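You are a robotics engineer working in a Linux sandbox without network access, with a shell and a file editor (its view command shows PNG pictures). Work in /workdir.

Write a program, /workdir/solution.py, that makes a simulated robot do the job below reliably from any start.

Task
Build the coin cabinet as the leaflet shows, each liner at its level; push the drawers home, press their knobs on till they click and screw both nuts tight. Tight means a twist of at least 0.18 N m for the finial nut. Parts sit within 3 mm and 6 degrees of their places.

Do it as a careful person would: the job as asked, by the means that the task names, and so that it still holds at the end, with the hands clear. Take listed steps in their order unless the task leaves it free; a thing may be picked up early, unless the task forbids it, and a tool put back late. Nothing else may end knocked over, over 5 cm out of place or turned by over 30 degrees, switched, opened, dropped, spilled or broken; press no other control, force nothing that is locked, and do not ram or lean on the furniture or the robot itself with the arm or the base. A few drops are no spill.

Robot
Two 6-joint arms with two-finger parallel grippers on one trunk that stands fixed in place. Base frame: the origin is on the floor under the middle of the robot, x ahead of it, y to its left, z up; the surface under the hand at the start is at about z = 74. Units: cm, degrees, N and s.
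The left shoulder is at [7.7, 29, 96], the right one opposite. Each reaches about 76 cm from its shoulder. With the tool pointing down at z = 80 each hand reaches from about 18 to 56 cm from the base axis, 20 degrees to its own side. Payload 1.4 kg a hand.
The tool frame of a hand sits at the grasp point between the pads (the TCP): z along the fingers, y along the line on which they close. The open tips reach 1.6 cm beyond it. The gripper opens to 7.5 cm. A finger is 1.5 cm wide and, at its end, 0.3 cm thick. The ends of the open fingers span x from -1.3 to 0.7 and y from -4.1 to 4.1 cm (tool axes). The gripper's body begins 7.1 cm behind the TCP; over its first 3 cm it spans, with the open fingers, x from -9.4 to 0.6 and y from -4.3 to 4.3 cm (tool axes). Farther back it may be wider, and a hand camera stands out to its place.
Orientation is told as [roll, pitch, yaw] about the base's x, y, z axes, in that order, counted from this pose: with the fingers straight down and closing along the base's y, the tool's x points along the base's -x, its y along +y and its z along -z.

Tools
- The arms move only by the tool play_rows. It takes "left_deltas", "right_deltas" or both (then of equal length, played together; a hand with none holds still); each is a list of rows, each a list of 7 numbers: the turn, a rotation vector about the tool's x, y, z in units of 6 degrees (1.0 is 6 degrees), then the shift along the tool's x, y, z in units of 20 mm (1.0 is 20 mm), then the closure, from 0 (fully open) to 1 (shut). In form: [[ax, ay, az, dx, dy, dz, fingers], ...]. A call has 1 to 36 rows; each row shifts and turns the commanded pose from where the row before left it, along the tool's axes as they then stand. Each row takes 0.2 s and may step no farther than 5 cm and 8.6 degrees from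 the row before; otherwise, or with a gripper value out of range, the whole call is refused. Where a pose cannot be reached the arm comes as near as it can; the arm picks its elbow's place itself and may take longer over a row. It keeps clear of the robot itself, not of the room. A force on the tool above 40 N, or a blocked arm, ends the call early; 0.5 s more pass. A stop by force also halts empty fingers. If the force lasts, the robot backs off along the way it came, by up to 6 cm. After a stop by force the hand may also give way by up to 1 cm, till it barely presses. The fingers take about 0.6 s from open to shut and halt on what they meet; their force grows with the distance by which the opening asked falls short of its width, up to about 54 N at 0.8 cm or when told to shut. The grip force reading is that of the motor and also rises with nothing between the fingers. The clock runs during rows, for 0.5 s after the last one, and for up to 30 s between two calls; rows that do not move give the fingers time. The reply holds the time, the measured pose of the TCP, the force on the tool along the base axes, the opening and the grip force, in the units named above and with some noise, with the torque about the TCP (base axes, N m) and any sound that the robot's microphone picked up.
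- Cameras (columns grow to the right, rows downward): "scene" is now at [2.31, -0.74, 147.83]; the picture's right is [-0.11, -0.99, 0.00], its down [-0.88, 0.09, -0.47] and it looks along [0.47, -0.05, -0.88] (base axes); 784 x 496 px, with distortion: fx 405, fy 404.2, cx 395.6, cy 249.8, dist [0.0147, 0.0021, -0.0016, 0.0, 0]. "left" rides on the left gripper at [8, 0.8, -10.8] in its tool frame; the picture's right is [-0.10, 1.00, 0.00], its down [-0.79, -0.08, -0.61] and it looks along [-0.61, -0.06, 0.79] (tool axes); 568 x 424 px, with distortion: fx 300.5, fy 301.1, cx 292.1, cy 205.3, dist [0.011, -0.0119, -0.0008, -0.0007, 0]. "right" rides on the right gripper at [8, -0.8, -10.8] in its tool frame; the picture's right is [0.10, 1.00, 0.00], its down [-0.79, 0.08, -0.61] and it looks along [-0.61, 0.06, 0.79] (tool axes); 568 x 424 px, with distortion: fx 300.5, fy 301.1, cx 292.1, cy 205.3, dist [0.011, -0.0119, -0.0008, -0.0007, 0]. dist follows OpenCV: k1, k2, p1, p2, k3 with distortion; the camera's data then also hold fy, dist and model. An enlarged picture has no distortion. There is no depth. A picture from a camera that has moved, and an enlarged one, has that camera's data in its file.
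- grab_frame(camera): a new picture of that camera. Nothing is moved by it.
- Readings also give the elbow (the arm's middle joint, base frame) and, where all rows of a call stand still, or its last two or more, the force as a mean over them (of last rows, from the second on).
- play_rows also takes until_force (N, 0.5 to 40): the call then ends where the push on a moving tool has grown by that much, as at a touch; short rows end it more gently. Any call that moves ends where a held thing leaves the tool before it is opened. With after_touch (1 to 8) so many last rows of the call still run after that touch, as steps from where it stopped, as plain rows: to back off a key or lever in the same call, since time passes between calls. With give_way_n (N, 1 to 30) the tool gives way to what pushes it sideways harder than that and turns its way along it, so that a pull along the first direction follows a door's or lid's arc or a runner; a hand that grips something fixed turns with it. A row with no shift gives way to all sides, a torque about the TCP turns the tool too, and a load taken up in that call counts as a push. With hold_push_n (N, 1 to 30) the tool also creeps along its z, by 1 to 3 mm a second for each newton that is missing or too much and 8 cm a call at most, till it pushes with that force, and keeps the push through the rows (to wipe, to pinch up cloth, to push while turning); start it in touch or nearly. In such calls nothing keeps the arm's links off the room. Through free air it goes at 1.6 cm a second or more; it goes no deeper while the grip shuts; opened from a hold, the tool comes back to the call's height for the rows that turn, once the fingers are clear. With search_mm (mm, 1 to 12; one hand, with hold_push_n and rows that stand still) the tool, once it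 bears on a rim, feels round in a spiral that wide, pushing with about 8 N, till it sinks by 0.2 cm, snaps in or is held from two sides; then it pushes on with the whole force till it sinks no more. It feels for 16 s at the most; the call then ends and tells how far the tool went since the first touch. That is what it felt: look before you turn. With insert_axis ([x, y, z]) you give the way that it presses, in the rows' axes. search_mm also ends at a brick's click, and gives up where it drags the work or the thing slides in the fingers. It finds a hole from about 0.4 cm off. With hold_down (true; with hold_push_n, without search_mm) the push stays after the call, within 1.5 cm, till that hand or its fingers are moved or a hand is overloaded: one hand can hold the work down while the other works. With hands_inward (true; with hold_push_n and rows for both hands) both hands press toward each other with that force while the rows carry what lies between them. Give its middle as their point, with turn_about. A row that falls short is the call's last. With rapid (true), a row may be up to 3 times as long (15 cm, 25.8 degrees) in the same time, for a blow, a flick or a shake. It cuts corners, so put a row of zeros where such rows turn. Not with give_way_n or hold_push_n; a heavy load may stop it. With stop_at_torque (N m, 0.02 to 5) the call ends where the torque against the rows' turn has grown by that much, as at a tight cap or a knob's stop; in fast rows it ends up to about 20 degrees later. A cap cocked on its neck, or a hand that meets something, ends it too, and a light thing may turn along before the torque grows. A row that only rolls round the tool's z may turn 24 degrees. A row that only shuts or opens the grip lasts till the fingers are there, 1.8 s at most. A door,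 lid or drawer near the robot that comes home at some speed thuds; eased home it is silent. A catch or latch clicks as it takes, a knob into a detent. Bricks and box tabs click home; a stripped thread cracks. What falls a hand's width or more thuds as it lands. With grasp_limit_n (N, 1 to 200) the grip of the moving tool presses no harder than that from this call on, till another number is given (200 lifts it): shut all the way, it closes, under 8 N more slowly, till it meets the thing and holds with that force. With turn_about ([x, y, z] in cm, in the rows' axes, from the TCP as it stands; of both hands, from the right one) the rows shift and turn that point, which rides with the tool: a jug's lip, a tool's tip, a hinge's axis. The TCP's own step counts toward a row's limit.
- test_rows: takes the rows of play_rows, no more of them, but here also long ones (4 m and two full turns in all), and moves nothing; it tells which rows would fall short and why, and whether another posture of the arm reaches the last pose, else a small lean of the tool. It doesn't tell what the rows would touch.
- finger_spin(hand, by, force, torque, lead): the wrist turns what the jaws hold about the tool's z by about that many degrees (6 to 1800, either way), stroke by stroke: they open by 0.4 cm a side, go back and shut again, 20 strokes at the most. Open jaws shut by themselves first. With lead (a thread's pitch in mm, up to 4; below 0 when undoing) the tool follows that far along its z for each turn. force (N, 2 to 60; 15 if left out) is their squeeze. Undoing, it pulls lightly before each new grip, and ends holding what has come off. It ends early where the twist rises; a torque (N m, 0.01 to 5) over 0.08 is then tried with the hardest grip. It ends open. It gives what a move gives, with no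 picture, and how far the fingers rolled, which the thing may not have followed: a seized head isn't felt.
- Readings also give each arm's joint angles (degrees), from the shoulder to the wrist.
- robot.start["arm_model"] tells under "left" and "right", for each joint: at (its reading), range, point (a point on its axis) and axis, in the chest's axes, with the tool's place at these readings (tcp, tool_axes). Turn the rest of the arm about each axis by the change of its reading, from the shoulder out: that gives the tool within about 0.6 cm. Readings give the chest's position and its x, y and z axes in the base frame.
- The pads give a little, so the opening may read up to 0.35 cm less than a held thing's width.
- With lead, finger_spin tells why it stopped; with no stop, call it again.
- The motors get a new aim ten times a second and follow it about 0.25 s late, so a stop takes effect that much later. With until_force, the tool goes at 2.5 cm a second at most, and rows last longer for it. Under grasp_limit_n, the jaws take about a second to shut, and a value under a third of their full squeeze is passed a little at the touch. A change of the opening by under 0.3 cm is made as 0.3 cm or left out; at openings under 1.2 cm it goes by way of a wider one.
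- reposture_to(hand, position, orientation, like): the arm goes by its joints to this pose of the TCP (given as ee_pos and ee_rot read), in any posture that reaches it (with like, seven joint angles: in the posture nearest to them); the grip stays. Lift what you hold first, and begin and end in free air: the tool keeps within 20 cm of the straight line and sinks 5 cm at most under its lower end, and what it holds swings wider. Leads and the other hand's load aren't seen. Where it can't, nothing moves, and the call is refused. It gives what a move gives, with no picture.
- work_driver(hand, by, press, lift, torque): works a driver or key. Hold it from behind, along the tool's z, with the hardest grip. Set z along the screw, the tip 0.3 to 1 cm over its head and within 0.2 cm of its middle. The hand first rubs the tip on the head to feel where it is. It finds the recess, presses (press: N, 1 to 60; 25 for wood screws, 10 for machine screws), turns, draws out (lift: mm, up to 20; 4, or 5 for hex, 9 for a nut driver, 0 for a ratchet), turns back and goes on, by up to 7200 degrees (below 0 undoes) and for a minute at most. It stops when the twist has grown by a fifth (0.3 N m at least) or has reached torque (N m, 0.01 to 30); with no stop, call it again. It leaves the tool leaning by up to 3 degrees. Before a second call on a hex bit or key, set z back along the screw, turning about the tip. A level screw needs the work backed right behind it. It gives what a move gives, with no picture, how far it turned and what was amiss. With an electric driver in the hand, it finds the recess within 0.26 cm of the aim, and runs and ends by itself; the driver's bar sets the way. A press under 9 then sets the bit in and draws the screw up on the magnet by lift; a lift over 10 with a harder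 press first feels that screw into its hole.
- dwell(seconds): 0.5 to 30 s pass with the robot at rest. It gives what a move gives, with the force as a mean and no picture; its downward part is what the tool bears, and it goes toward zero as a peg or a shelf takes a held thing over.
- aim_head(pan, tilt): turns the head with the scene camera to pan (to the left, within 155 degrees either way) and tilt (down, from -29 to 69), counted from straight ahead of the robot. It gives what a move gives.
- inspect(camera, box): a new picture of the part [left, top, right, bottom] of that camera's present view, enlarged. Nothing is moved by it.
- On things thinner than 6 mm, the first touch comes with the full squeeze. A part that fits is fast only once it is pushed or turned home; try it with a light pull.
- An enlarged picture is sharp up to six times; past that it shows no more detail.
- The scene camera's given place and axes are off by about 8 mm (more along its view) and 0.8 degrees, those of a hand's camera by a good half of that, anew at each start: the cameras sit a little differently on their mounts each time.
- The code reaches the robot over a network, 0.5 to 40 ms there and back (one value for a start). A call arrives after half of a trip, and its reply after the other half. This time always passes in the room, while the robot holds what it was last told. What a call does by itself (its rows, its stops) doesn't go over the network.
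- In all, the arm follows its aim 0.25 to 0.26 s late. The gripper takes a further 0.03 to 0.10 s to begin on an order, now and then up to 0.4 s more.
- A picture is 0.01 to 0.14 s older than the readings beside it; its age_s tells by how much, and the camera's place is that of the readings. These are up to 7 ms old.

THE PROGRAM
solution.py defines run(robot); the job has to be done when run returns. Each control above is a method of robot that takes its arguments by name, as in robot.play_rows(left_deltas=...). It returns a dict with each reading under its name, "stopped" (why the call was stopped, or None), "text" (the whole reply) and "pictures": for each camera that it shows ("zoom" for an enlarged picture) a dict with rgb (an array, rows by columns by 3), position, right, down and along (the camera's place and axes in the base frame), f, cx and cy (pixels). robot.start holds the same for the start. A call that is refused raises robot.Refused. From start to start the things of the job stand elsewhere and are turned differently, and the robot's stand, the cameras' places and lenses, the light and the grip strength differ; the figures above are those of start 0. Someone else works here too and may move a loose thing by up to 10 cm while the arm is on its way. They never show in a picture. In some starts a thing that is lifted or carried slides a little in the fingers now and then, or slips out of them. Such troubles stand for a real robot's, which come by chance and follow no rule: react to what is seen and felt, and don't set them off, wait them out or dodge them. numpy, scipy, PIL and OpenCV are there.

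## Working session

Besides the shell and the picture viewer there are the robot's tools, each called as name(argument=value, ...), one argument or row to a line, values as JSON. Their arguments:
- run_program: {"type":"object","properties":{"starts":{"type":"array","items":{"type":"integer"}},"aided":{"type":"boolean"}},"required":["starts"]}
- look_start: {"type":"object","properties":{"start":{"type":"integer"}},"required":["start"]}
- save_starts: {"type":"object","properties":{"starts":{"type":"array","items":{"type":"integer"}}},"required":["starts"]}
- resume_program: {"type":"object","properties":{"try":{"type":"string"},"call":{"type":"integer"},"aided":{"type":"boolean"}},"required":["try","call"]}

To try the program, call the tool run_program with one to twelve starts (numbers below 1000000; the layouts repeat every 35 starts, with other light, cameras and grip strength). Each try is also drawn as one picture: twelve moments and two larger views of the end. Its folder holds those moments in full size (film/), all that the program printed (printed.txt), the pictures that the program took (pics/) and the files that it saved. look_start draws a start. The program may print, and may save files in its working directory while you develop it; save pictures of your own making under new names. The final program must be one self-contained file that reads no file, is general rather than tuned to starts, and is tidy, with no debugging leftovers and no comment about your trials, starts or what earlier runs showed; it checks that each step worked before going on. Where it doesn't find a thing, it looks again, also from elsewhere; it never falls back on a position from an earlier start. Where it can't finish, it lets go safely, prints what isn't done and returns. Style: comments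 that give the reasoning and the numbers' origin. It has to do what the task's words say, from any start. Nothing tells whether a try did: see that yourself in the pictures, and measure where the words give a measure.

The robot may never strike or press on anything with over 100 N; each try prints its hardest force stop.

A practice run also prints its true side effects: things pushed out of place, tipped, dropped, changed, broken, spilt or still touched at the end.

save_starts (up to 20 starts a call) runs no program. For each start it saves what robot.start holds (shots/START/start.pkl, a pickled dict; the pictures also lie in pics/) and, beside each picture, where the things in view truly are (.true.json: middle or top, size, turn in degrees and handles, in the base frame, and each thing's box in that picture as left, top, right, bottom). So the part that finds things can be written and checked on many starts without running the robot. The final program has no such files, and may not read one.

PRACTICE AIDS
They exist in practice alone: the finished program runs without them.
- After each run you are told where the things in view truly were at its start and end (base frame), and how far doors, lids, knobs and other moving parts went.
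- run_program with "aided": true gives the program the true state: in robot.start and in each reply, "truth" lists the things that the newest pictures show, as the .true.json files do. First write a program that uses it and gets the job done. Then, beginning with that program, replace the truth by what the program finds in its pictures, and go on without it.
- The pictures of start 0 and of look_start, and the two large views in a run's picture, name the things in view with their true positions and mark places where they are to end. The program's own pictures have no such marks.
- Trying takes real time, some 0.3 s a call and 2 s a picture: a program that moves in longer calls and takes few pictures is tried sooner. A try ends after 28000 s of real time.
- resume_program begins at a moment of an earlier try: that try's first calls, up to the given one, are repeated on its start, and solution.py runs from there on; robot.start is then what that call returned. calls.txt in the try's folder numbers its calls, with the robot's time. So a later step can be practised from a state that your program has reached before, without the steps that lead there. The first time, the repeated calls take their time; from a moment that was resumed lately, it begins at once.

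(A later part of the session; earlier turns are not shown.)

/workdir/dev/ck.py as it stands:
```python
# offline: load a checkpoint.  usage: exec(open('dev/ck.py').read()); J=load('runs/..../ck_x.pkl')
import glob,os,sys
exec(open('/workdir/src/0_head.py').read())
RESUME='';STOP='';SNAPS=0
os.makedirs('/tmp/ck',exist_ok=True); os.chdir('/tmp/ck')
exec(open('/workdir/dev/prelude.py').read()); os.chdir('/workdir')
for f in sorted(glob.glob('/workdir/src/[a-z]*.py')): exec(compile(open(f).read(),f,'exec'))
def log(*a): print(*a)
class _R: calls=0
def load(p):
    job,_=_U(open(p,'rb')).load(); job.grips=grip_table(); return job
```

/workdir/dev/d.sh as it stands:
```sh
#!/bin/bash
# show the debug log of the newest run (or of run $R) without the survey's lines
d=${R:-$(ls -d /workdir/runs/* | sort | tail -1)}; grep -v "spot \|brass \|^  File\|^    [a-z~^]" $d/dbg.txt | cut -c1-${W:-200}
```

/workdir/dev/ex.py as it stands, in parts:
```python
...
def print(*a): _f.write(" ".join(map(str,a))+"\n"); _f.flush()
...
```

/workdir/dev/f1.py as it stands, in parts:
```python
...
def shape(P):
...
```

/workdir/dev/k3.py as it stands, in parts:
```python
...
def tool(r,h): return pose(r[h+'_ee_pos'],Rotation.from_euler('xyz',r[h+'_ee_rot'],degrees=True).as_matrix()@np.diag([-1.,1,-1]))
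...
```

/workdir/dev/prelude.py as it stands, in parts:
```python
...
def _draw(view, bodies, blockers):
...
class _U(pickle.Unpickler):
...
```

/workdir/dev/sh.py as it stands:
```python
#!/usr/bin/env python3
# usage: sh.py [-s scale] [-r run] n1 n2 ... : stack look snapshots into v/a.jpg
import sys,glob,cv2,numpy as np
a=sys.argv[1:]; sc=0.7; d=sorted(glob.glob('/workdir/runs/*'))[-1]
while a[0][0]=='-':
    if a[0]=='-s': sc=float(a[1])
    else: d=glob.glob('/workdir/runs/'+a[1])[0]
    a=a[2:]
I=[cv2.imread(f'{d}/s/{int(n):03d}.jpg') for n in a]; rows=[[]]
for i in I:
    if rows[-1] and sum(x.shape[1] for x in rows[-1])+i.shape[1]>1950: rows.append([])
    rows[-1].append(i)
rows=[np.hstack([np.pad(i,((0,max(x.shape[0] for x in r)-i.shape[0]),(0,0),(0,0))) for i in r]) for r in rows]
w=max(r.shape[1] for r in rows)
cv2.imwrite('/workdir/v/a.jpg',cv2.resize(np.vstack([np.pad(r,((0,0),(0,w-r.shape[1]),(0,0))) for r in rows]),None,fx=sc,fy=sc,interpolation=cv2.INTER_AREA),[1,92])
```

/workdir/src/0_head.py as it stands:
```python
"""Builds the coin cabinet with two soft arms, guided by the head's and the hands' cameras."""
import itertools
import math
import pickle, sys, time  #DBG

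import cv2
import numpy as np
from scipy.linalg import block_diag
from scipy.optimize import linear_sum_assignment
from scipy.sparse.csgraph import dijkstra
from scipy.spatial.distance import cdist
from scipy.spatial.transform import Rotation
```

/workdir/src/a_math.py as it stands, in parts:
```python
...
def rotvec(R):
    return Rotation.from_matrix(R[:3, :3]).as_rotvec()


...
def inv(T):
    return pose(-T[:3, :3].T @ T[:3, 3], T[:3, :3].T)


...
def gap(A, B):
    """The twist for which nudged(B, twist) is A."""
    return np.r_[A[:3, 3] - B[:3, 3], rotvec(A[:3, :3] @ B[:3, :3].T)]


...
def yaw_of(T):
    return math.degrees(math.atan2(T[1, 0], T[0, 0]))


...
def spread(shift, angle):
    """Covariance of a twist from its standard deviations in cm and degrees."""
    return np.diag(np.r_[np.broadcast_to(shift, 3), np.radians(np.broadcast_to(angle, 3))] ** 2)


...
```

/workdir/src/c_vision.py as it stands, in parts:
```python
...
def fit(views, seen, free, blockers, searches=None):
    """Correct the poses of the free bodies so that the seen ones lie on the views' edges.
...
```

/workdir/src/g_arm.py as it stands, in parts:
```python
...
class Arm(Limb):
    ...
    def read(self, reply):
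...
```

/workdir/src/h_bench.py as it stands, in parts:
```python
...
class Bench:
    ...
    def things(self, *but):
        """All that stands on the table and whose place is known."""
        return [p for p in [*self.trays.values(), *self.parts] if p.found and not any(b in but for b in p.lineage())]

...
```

```bash
cd /workdir; W=190 dev/d.sh | head -90
```

```text
=== CHECKPOINT plinth call 27 real 1 t None
plinth True 8.30968227339265 1.9089757468184603
TAKE plinth right score -0.1 tcp [-0.18 -6.5  12.75] z [ 0.5   0.   -0.87] x [-0.87  0.   -0.5 ] skew False to [43.   -1.36 74.  ] 0
travel right 2 legs to [48.34 -9.2  91.29] [ 30.  29.  85.  39. -14.  26.] lag [ 0.3   0.2   0.58 -1.04 -0.27  0.22]
 look #1 c32 right True hand [-0.49  0.07  0.12  0.68  0.23  0.38] | plinth 0.94/1041 [-0.14 -0.08  0.22  0.53  0.17  0.26] | 90 91 84 73
 at grip, miss [ 0.05  0.05  0.02 -0.07 -0.14 -0.31] opening 2.30
 closed 0.5 [ 0.03 -0.02 -0.02 -0.25  0.06 -0.21]
PUT plinth right [43.   -1.36 74.  ] 0
travel right 1 legs to [42.27 -8.49 88.51] [ 35.  23.  99.  32. -16.  30.] lag [ 0.08 -0.02 -0.74 -0.93  0.19  1.32]
 look #2 c41 right True hand [-0.06 -0.12 -0.3  -0.54  0.29  0.05] | plinth 0.88/915 [-0.96 -0.18  0.63  3.46 -2.44  4.37] | 92 95 83 77 100 86 0
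  line up: miss 2.43 [ 0.06 -1.45 -0.85 -3.17 -1.04 -4.43]
 look #3 c45 right True hand [-0.06  0.05  0.07 -0.19 -0.03  0.21] | plinth 0.85/1040 [ 0.01 -0.   -0.    0.12  0.08 -0.07] | 88 91 88 82 87 47 100
  line up: miss 0.29 [ 0.1  -0.16  0.09 -0.56 -0.44  0.07]
   feed 1.90 owed 0.11 [ 0.01 -0.23  0.   -0.57 -0.34  0.06] lag [-0.07  0.72 -1.31 -0.78  1.65  1.27] F [ 0.   0.2 -7.3]
   feed 1.59 owed 0.10 [-0.05 -0.2   0.   -0.2   0.3  -0.02] lag [ 0.19  0.54 -0.96 -1.29  1.37  1.39] F [-4.  -2.6 -8.8]
   feed 1.33 owed 0.14 [ 0.16  0.05  0.   -0.06  0.01  0.13] lag [ 0.18  0.2  -0.4  -1.42  1.36  1.53] F [-3.   0.  -7.5]
   feed 1.01 owed 0.12 [ 0.05  0.07  0.    0.12  0.02 -0.09] lag [ 0.18  0.19 -0.48 -1.32  1.3   1.37] F [ 1.5  1.4 -7.7]
   feed 0.85 owed 0.26 [ 0.05  0.1   0.    0.14 -0.08  0.01] lag [ 0.16  0.3  -0.34 -1.43  1.27  1.37] F [ 0.5  0.2 -6.4]
   feed 0.50 owed 0.22 [ 0.   -0.02  0.    0.04  0.01 -0.14] lag [ 0.19  0.32 -0.48 -1.37  1.3   1.27] F [ 0.4 -0.1 -7.1]
   feed 0.18 owed 0.19 [ 0.08  0.14  0.    0.16 -0.18  0.01] lag [ 0.1   0.26 -0.57 -1.    1.3   1.23] F [ 3.1  0.8 -5.5]
   feed 0.12 owed 0.14 [ 0.1   0.11  0.    0.08 -0.2  -0.04] lag [ 0.09  0.34 -0.32 -1.38  1.4   1.2 ] F [-0.9 -1.4 -2.5]
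   feed 0.09 owed 0.31 [ 0.12  0.06  0.    0.08 -0.2  -0.04] lag [ 0.16  0.51 -0.15 -1.7   1.36  1.28] F [0.2 1.1 2.7]
 look #4 c59 right True hand [ 0.09  0.03  0.01  0.06 -0.3  -0.22] | plinth 0.93/1130 [-0.13  0.16 -0.04  0.29  0.25  0.04] | 89 95 82 82 82 96 86
 placed plinth [ 0.19 -0.07  0.09  0.16 -0.27  0.06]
travel right 1 legs to [ 24.32 -33.56 112.58] [-10. -30.  95.  80.   0.   0.] lag [-0.    0.19  0.56 -0.44  0.39 -0.41]
plinth True 0.2240593555682648 0.3208586074071251
=== CHECKPOINT left side call 61 real 25 t 67.7
TAKE left side left score -1.8 tcp [ 1.82  0.   11.25] z [ 0.5   0.   -0.87] x [-0.87  0.   -0.5 ] skew True to [43.21  5.07 75.31] 0
travel left 1 legs to [52.71 36.04 89.58] [ 13.  50.  54.  80. -30.  99.] lag [ 0.08  0.12  0.17 -0.01 -0.41  0.59]
 look #5 c65 left True hand [-0.02 -0.01 -0.05 -0.13 -0.27 -0.21] | left side 0.94/1242 [ 0.06 -0.   -0.06  0.02 -0.06  0.05] | 89 90 64 88 81 99 80
 at grip, miss [-0.04  0.02  0.    0.03 -0.06 -0.23] opening 3.12
 closed 1.48 [-0.13 -0.07  0.01 -0.18  0.09 -0.34]
PUT left side left [43.21  5.07 75.31] 0
travel left 2 legs to [ 44.8    5.13 102.45] [-36.  31.  57.  68.  17. -33.] lag [-0.06 -0.28  0.34 -0.82  0.23 -0.28]
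 look #6 c73 left True hand [-0.02  0.09 -0.24  0.5   0.34 -0.28] | plinth 0.89/342 [ 0.    0.    0.05 -0.06  0.1   0.  ] | left side 0.71/229 [ 0.21 -0.03 -0.11  0.05  0.76  0.09] | 89 95 9
  line up: miss 0.80 [-0.66  0.38 -0.09  0.99  1.71 -0.54]
 look #7 c79 left True hand [0.04 0.07 0.06 0.02 0.   0.16] | plinth 0.89/341 [ 0.01 -0.    0.04  0.06  0.51  0.06] | left side 0.77/291 [ 0.02 -0.01 -0.01  0.02  0.09 -0.15] | 92 95 90 97 9
  line up: miss 0.33 [ 0.06 -0.08  0.23 -0.41 -0.84  0.24]
 look #8 c83 left True hand [-0.01 -0.01 -0.01  0.02  0.02 -0.  ] | plinth 0.89/337 [-0.    0.01  0.04  0.06  0.32  0.05] | left side 0.75/259 [-0.02  0.01  0.01 -0.03 -0.08  0.09] | 90 93 8
  line up: miss 0.10 [-0.06 -0.01 -0.02  0.03 -0.71  0.08]
   feed 15.18 owed 0.00 [-0.09  0.1   0.    0.14  0.26 -0.12] lag [-0.08 -0.49  0.31 -0.76  0.01 -0.02] F [ 5.7 -5.1  2.7]
   feed 14.93 owed 0.05 [-0.06 -0.04  0.   -0.03  0.15 -0.32] lag [-0.06 -0.56  0.54 -0.87  0.22 -0.22] F [ 2.9 -2.8  1.9]
   feed 14.70 owed 0.00 [-0.07  0.02  0.    0.04  0.15 -0.17] lag [-0.07 -0.56  0.49 -0.92  0.22 -0.24] F [ 4.6 -4.   1.9]
   feed 14.63 owed 0.13 [-0.08 -0.04  0.   -0.13 -0.06 -0.07] lag [-0.01 -0.25  0.27 -0.84  0.23 -0.16] F [ 3.9 -2.9  3.7]
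   feed 14.58 owed 0.28 [-0.05 -0.01  0.   -0.21 -0.16 -0.12] lag [-0.05  0.05  0.13 -0.78  0.33 -0.25] F [ 3.1 -2.7  5.7]
   wiggle 0.25: 14.64 [ 0.25 -0.2   0.   -0.37 -0.86  0.08] lag [ 0.11  0.14 -0.06 -0.09 -0.09 -0.03] F [-3.   1.9 -2. ]
   wiggle 0.40: 14.60 [ 0.42 -0.07  0.   -0.11 -1.05  0.44] lag [ 0.07 -0.05  0.14 -0.13 -0.51  0.11] F [-4.2  2.6 -0.3]
   wiggle 0.50: 14.63 [ 0.41 -0.07  0.   -0.37 -1.16  0.49] lag [-0.01  0.37 -0.49  0.3  -0.37  0.14] F [ 3.7 -3.8  5.7]
   wiggle 0.60: 14.65 [ 0.39 -0.11  0.   -0.04 -1.15  0.69] lag [ 0.23 -0.06  0.27 -0.32 -0.8   0.44] F [-5.   3.6 -4. ]
   wiggle 0.70: 14.65 [ 0.44 -0.19  0.   -0.37 -1.17 -0.01] lag [ 0.07  0.21 -0.24  0.33 -0.19 -0.25] F [-5.   3.5 -4.4]
   wiggle 0.80: 14.61 [ 0.45 -0.21  0.   -0.37 -1.18 -0.11] lag [ 0.08  0.21 -0.32  0.45 -0.15 -0.34] F [-4.6  2.9 -2.3]
 look #9 c101 left True hand [-0.04 -0.05 -0.03 -0.06  0.31 -0.33] | plinth 0.92/351 [ 0.    0.    0.03  0.    0.15 -0.06] | left side 0.84/334 [-0.03  0.   -0.   -0.01 -0.11 -0.04] | 89 98 
  line up: miss 0.50 [ 0.41 -0.17  0.11 -0.39 -1.03 -0.19]
 look #10 c104 left True hand [-0.01 -0.01  0.04  0.03 -0.07 -0.09] | plinth 0.90/344 [-0.01  0.01  0.03  0.04  0.14  0.05] | left side 0.79/306 [ 0.02  0.   -0.01 -0.    0.08  0.07] | 86 94
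  line up: miss 0.09 [-0.02 -0.02 -0.07  0.03 -0.16 -0.42]
   feed 15.49 owed 0.16 [-0.16 -0.13  0.    0.03  0.04 -0.32] lag [ 0.07 -0.26  0.35 -0.24  0.11 -0.2 ] F [-0.3 -0.4 -0.3]
   feed 14.94 owed 0.00 [-0.32  0.13  0.    0.35  0.54 -0.11] lag [ 0.08 -0.29 -0.07 -0.43  0.15 -0.21] F [ 4.2 -3.7  1. ]
   feed 14.71 owed 0.00 [-0.21  0.04  0.    0.26  0.34  0.05] lag [ 0.18 -0.41  0.09 -0.63  0.04 -0.04] F [ 3.9 -2.   1.6]
   feed 14.63 owed 0.12 [-0.11 -0.04  0.    0.09  0.23  0.05] lag [ 0.19 -0.65  0.75 -1.1   0.08  0.03] F [ 3.4 -3.8  3.2]
   feed 14.60 owed 0.29 [-0.11 -0.01  0.   -0.16 -0.09  0.02] lag [ 0.2  -0.1   0.24 -0.86  0.13  0.04] F [ 3.6 -3.3  4.9]
   wiggle 0.25: 14.63 [ 0.29  0.03  0.   -0.4  -0.6   0.37] lag [-0.07 -0.01  0.04 -0.21  0.01  0.07] F [-3.6  3.3 -3.9]
   wiggle 0.40: 14.64 [ 0.34 -0.13  0.   -0.57 -0.71  0.57] lag [ 0.03 -0.12  0.2  -0.17 -0.05  0.39] F [-3.   2.5 -2.3]
   wiggle 0.50: 14.76 [ 0.35  0.01  0.   -0.5  -0.52  0.53] lag [-0.17 -0.37  0.9  -0.77  0.1   0.18] F [ 0.5 -1.5 -0.1]
   wiggle 0.60: 14.71 [ 0.37 -0.06  0.   -0.4  -0.91  0.7 ] lag [ 0.1  -0.03  0.17 -0.2  -0.36  0.44] F [ 1.  -1.5  0. ]
   wiggle 0.70: 14.62 [ 0.52 -0.16  0.   -0.64 -1.23  0.35] lag [ 0.08  0.31 -0.66  0.8  -0.18  0.09] F [-5.3  2.9 -1.7]
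   wiggle 0.80: 14.64 [ 0.35 -0.06  0.   -0.58 -0.64  0.11] lag [-0.1  -0.03  0.04 -0.01  0.27 -0.18] F [ 0.5 -0.5 -0.6]
 look #11 c119 left True hand [-0.01  0.03 -0.02 -0.01  0.14 -0.11] | plinth 0.90/349 [ 0.   -0.    0.02 -0.03  0.06 -0.03] | left side 0.76/288 [-0.06  0.    0.01 -0.02 -0.24 -0.07] | 86 87
  line up: miss 0.47 [ 0.34 -0.04  0.24 -0.5  -0.73  0.19]
 look #12 c123 left True hand [-0.02  0.03 -0.04  0.2  -0.04  0.19] | plinth 0.94/338 [0.01 0.01 0.   0.15 0.22 0.12] | left side 0.73/261 [-0.    0.02  0.01 -0.04 -0.29  0.32] | 88 89 91 97
  line up: miss 0.24 [-0.07  0.17 -0.07  0.22 -0.47 -0.19]
   feed 15.40 owed 0.00 [-0.05  0.06  0.    0.1   0.01  0.07] lag [-0.11 -0.02 -0.06 -0.13  0.07 -0.08] F [-5.4  4.5 -4.1]
   feed 15.10 owed 0.00 [-0.24  0.09  0.    0.35  0.42  0.01] lag [-0.   -0.4   0.66 -1.02  0.01 -0.  ] F [ 3.4 -1.4  1. ]
   feed 14.68 owed 0.00 [-0.02  0.02  0.    0.08  0.1   0.07] lag [-0.03 -0.3   0.02 -0.48 -0.01  0.04] F [ 3.8 -2.4  1.6]
   feed 14.58 owed 0.10 [0.04 0.04 0.   0.08 0.1  0.17] lag [-0.09 -0.6   0.75 -0.99 -0.04  0.1 ] F [ 2.2 -2.4  1.3]
   feed 14.54 owed 0.26 [ 0.   -0.03  0.   -0.   -0.01  0.03] lag [-0.03 -0.63  1.15 -1.29 -0.04  0.1 ] F [ 2.8 -2.8  4.4]
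   wiggle 0.25: 14.56 [ 0.24 -0.19  0.   -0.41 -0.84  0.09] lag [ 0.06  0.24 -0.4   0.27 -0.23  0.18] F [-4.5  3.3 -3.5]
   wiggle 0.40: 14.60 [ 0.23 -0.25  0.   -0.52 -0.55  0.04] lag [-0.04 -0.23  0.49 -0.32  0.06  0.15] F [-4.9  2.6 -4.8]
   wiggle 0.50: 14.54 [ 0.29 -0.28  0.   -0.43 -0.74  0.09] lag [ 0.07 -0.18  0.24 -0.04 -0.18  0.22] F [-4.9  3.4 -4. ]
   wiggle 0.60: 14.56 [ 0.3  -0.25  0.   -0.6  -0.95  0.3 ] lag [ 0.04  0.34 -0.59  0.49 -0.23  0.38] F [-4.2  2.5 -3. ]
   wiggle 0.70: 14.63 [ 0.1  -0.39  0.   -0.71 -0.38 -0.25] lag [ 0.04 -0.2   0.55 -0.44  0.39  0.06] F [-6.1  4.  -5.2]
   wiggle 0.80: 14.40 [-0.01 -0.57  0.   -0.97 -0.4  -0.5 ] lag [ 0.17  0.29 -0.83  0.6   0.62  0.04] F [-5.9  2.5 -4.2]
   feed 14.29 owed 0.09 [ 0.1  -0.55  0.   -1.16 -0.21 -0.3 ] lag [ 0.03  0.22 -0.57  0.79  1.21  0.11] F [ 1.8 -2.5  0.8]
   feed 14.09 owed 0.10 [ 0.14 -0.56  0.   -1.01 -0.   -0.  ] lag [ 0.01 -0.22  0.14  0.59  1.52  0.42] F [ 4.3 -5.1  0.8]
   feed 13.85 owed 0.06 [ 0.14 -0.55  0.   -1.1  -0.11 -0.05] lag [-0.02 -0.06 -0.29  1.25  1.94  0.53] F [ 4.4 -4.6  1.3]
   feed 13.15 owed 0.10 [ 0.21 -0.56  0.   -0.93 -0.31  0.16] lag [ 0.1  -0.2   0.11  1.12  1.72  0.79] F [ 2.1 -2.4  0.5]
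   feed 12.28 owed 0.03 [ 0.3  -0.57  0.   -0.85 -0.21  0.11] lag [ 0.06 -0.6   0.59  1.07  1.84  0.79] F [ 3.6 -5.3  0.4]
   feed 11.52 owed 0.07 [ 0.3  -0.59  0.   -0.86 -0.42  0.22] lag [ 0.16 -0.48  0.41  1.35  1.74  1.  ] F [ 4.7 -6.2 -0.2]
   feed 10.81 owed 0.16 [ 0.33 -0.57  0.   -1.03 -0.64  0.32] lag [ 0.14 -0.15  0.01  1.81  1.79  1.17] F [ 3.  -4.4  1. ]
   feed 10.01 owed 0.16 [ 0.34 -0.61  0.   -1.05 -0.54  0.52] lag [ 0.15 -0.36  0.32  1.76  1.82  1.5 ] F [ 4.1 -6.5  0.6]
   feed 9.19 owed 0.14 [ 0.34 -0.65  0.   -1.13 -0.65  0.28] lag [ 0.2  -0.19 -0.06  2.32  1.96  1.47] F [ 2.9 -4.4  1.5]
```

```bash
cd /workdir; W=150 dev/d.sh | tail -n +91 | tail -12; dev/sh.py -s 1 12
```

```text
   feed 8.67 owed 0.42 [ 0.32 -0.64  0.   -1.13 -0.66  0.28] lag [ 0.22 -0.13  0.44  1.96  2.02  1.59] F [ 0.7 -3.4  0.8]
   feed 7.80 owed 0.34 [ 0.32 -0.65  0.   -1.31 -0.57  0.08] lag [ 0.12 -0.05  0.1   2.51  2.4   1.51] F [ 1.5 -5.   1.3]
   feed 7.17 owed 0.52 [ 0.32 -0.71  0.   -1.4  -0.58  0.13] lag [0.14 0.01 0.34 2.46 2.57 1.69] F [ 1.8 -4.6  1.1]
   feed 6.25 owed 0.40 [ 0.24 -0.72  0.   -1.4  -0.69 -0.06] lag [ 0.24  0.27 -0.39  3.27  2.69  1.67] F [ 3.  -5.7  0.2]
   feed 5.78 owed 0.73 [ 0.2  -0.69  0.   -1.24 -0.48  0.04] lag [0.27 0.19 0.49 2.43 2.76 1.84] F [-0.4 -4.5  1.5]
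Traceback (most recent call last):
<run_path>.Trouble: the left side does not go in
```

View /workdir/v/a.jpg

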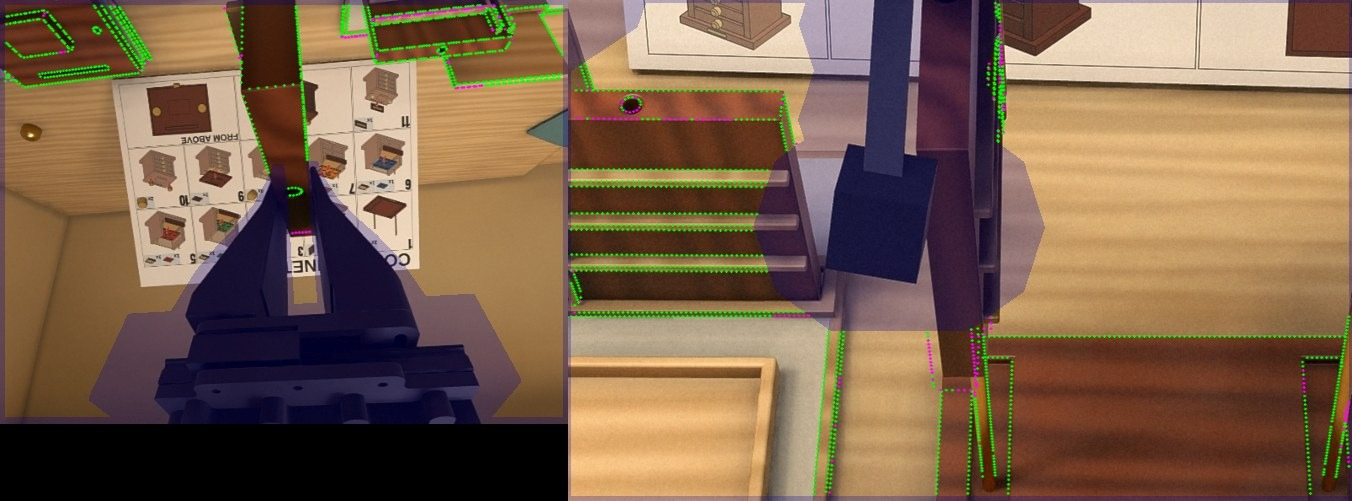

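```bash
cd /workdir; cat >> dev/ck.py <<'E'
def look(p):
    job,(arm,views,focus,enough)=_U(open(p,'rb')).load(); return job,arm,views,focus
def show(views,bodies,things,sc=1,name='a'):
    ims=[_draw(v,bodies,things) for v in views]; h=max(i.shape[0] for i in ims)
    cv2.imwrite(f'/workdir/v/{name}.jpg',cv2.resize(np.hstack([np.pad(i,((0,h-i.shape[0]),(0,0),(0,0))) for i in ims]),None,fx=sc,fy=sc,interpolation=cv2.INTER_AREA),[1,92])
D=np.array((1,1,1,57.3,57.3,57.3))
E
python3 - <<'E'
exec(open('/workdir/dev/ck.py').read())
import json
print(json.load(open(glob.glob('shots/0/pics/*scene*.true.json')[0]))['things'][0])
J,arm,views,focus=look('runs/018_start0/s/012.pkl')
S=J.sides[0]; T0=S.T.copy()
print('camera',arm.camera.T[:3,3],rotvec(arm.camera.T)*57.3,'right',J.right.camera.T[:3,3],rotvec(J.right.camera.T)*57.3)
print('in hand',gap(S.T,inv(arm.grip.T))*D,'open',arm.opening)
for name,V in (('hand',views[:1]),('head',views[1:]),('both',views)):
    S.T=T0.copy(); S.cov=spread(0.4,2); r=fit(V,[S],[S],J.things())
    print(name,r[S],gap(S.world,arm.tool.T@T0)*D,np.sqrt(np.diag(S.found_cov))*D)
show(views,[S],J.things())
print('head',J.head.T[:3,3],np.sqrt(np.diag(J.head.cov))*D)
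for p in J.things(): print(p.name,p.middle,round(yaw_of(p.world)),end='; ')
E
```

```text
{'name': 'cabinet plinth', 'centre': [51.1, -2.7, 82.0], 'size': [17.0, 13.2, 15.9], 'yaw': -92.0, 'tilt': 0, 'foot_top_z': [74.0, 89.9], 'box': [343, 169, 425, 247]}
camera [  8.01   0.65 -11.11] [-28.31 -31.65  91.98] right [ 7.49 -0.64 -9.87] [-30.68 -28.08  81.05]
in hand [ 0.23 -0.02 -0.14  0.01  0.69 -0.01] open 1.34
hand (np.float64(0.8865248226950354), 125) [-0.02 -0.01 -0.01 -0.    0.08 -0.08] [0.04 0.01 0.03 0.04 0.17 0.1 ]
head (np.float64(0.8413284132841329), 228) [0.35 0.06 0.07 2.31 0.58 2.06] [0.04 0.02 0.34 0.05 0.59 0.06]
both (np.float64(0.6958904109589041), 254) [-0.04 -0.    0.   -0.01  0.13 -0.01] [0.02 0.01 0.02 0.03 0.1  0.06]
head [  2.85  -0.01 149.03] [0.02 0.02 0.02 0.02 0.02 0.02]
left tray [43.   26.98 75.4 ] -1; right tray [ 43.62 -29.56  74.95] 0; green liner [ 42.23 -19.77  75.74] 0; red liner [ 28.72 -13.74  75.74] 154; blue liner [ 42.31 -32.79  75.69] 0; orange liner [ 31.53 -32.84  75.7 ] -180; top [ 54.39 -22.34  76.76] 0; plinth [43.34 -1.44 82.23] 0; left side [43.59  4.78 97.2 ] 0; right side [52.56 17.86 80.95] 90; back [58.11 26.82 80.53] -2; drawer 1 [31.69 34.63 75.87] 0; drawer 2 [31.56 19.59 75.9 ] -1; drawer 3 [44.2  34.54 75.95] 0; drawer 4 [44.05 19.46 75.97] 0; board [ 58.77 -38.9   76.95] 1; nut 1 [ 71.57 -39.85  75.21] -12; nut 2 [ 49.48 -34.11  76.  ] 5; knob 1 [ 30.82 -45.36  75.61] 14; knob 2 [ 57.11 -49.94  74.89] -33; knob 3 [ 34.93 -42.81  76.09] 4; knob 4 [ 35.54 -24.86  75.65] 62; 
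```

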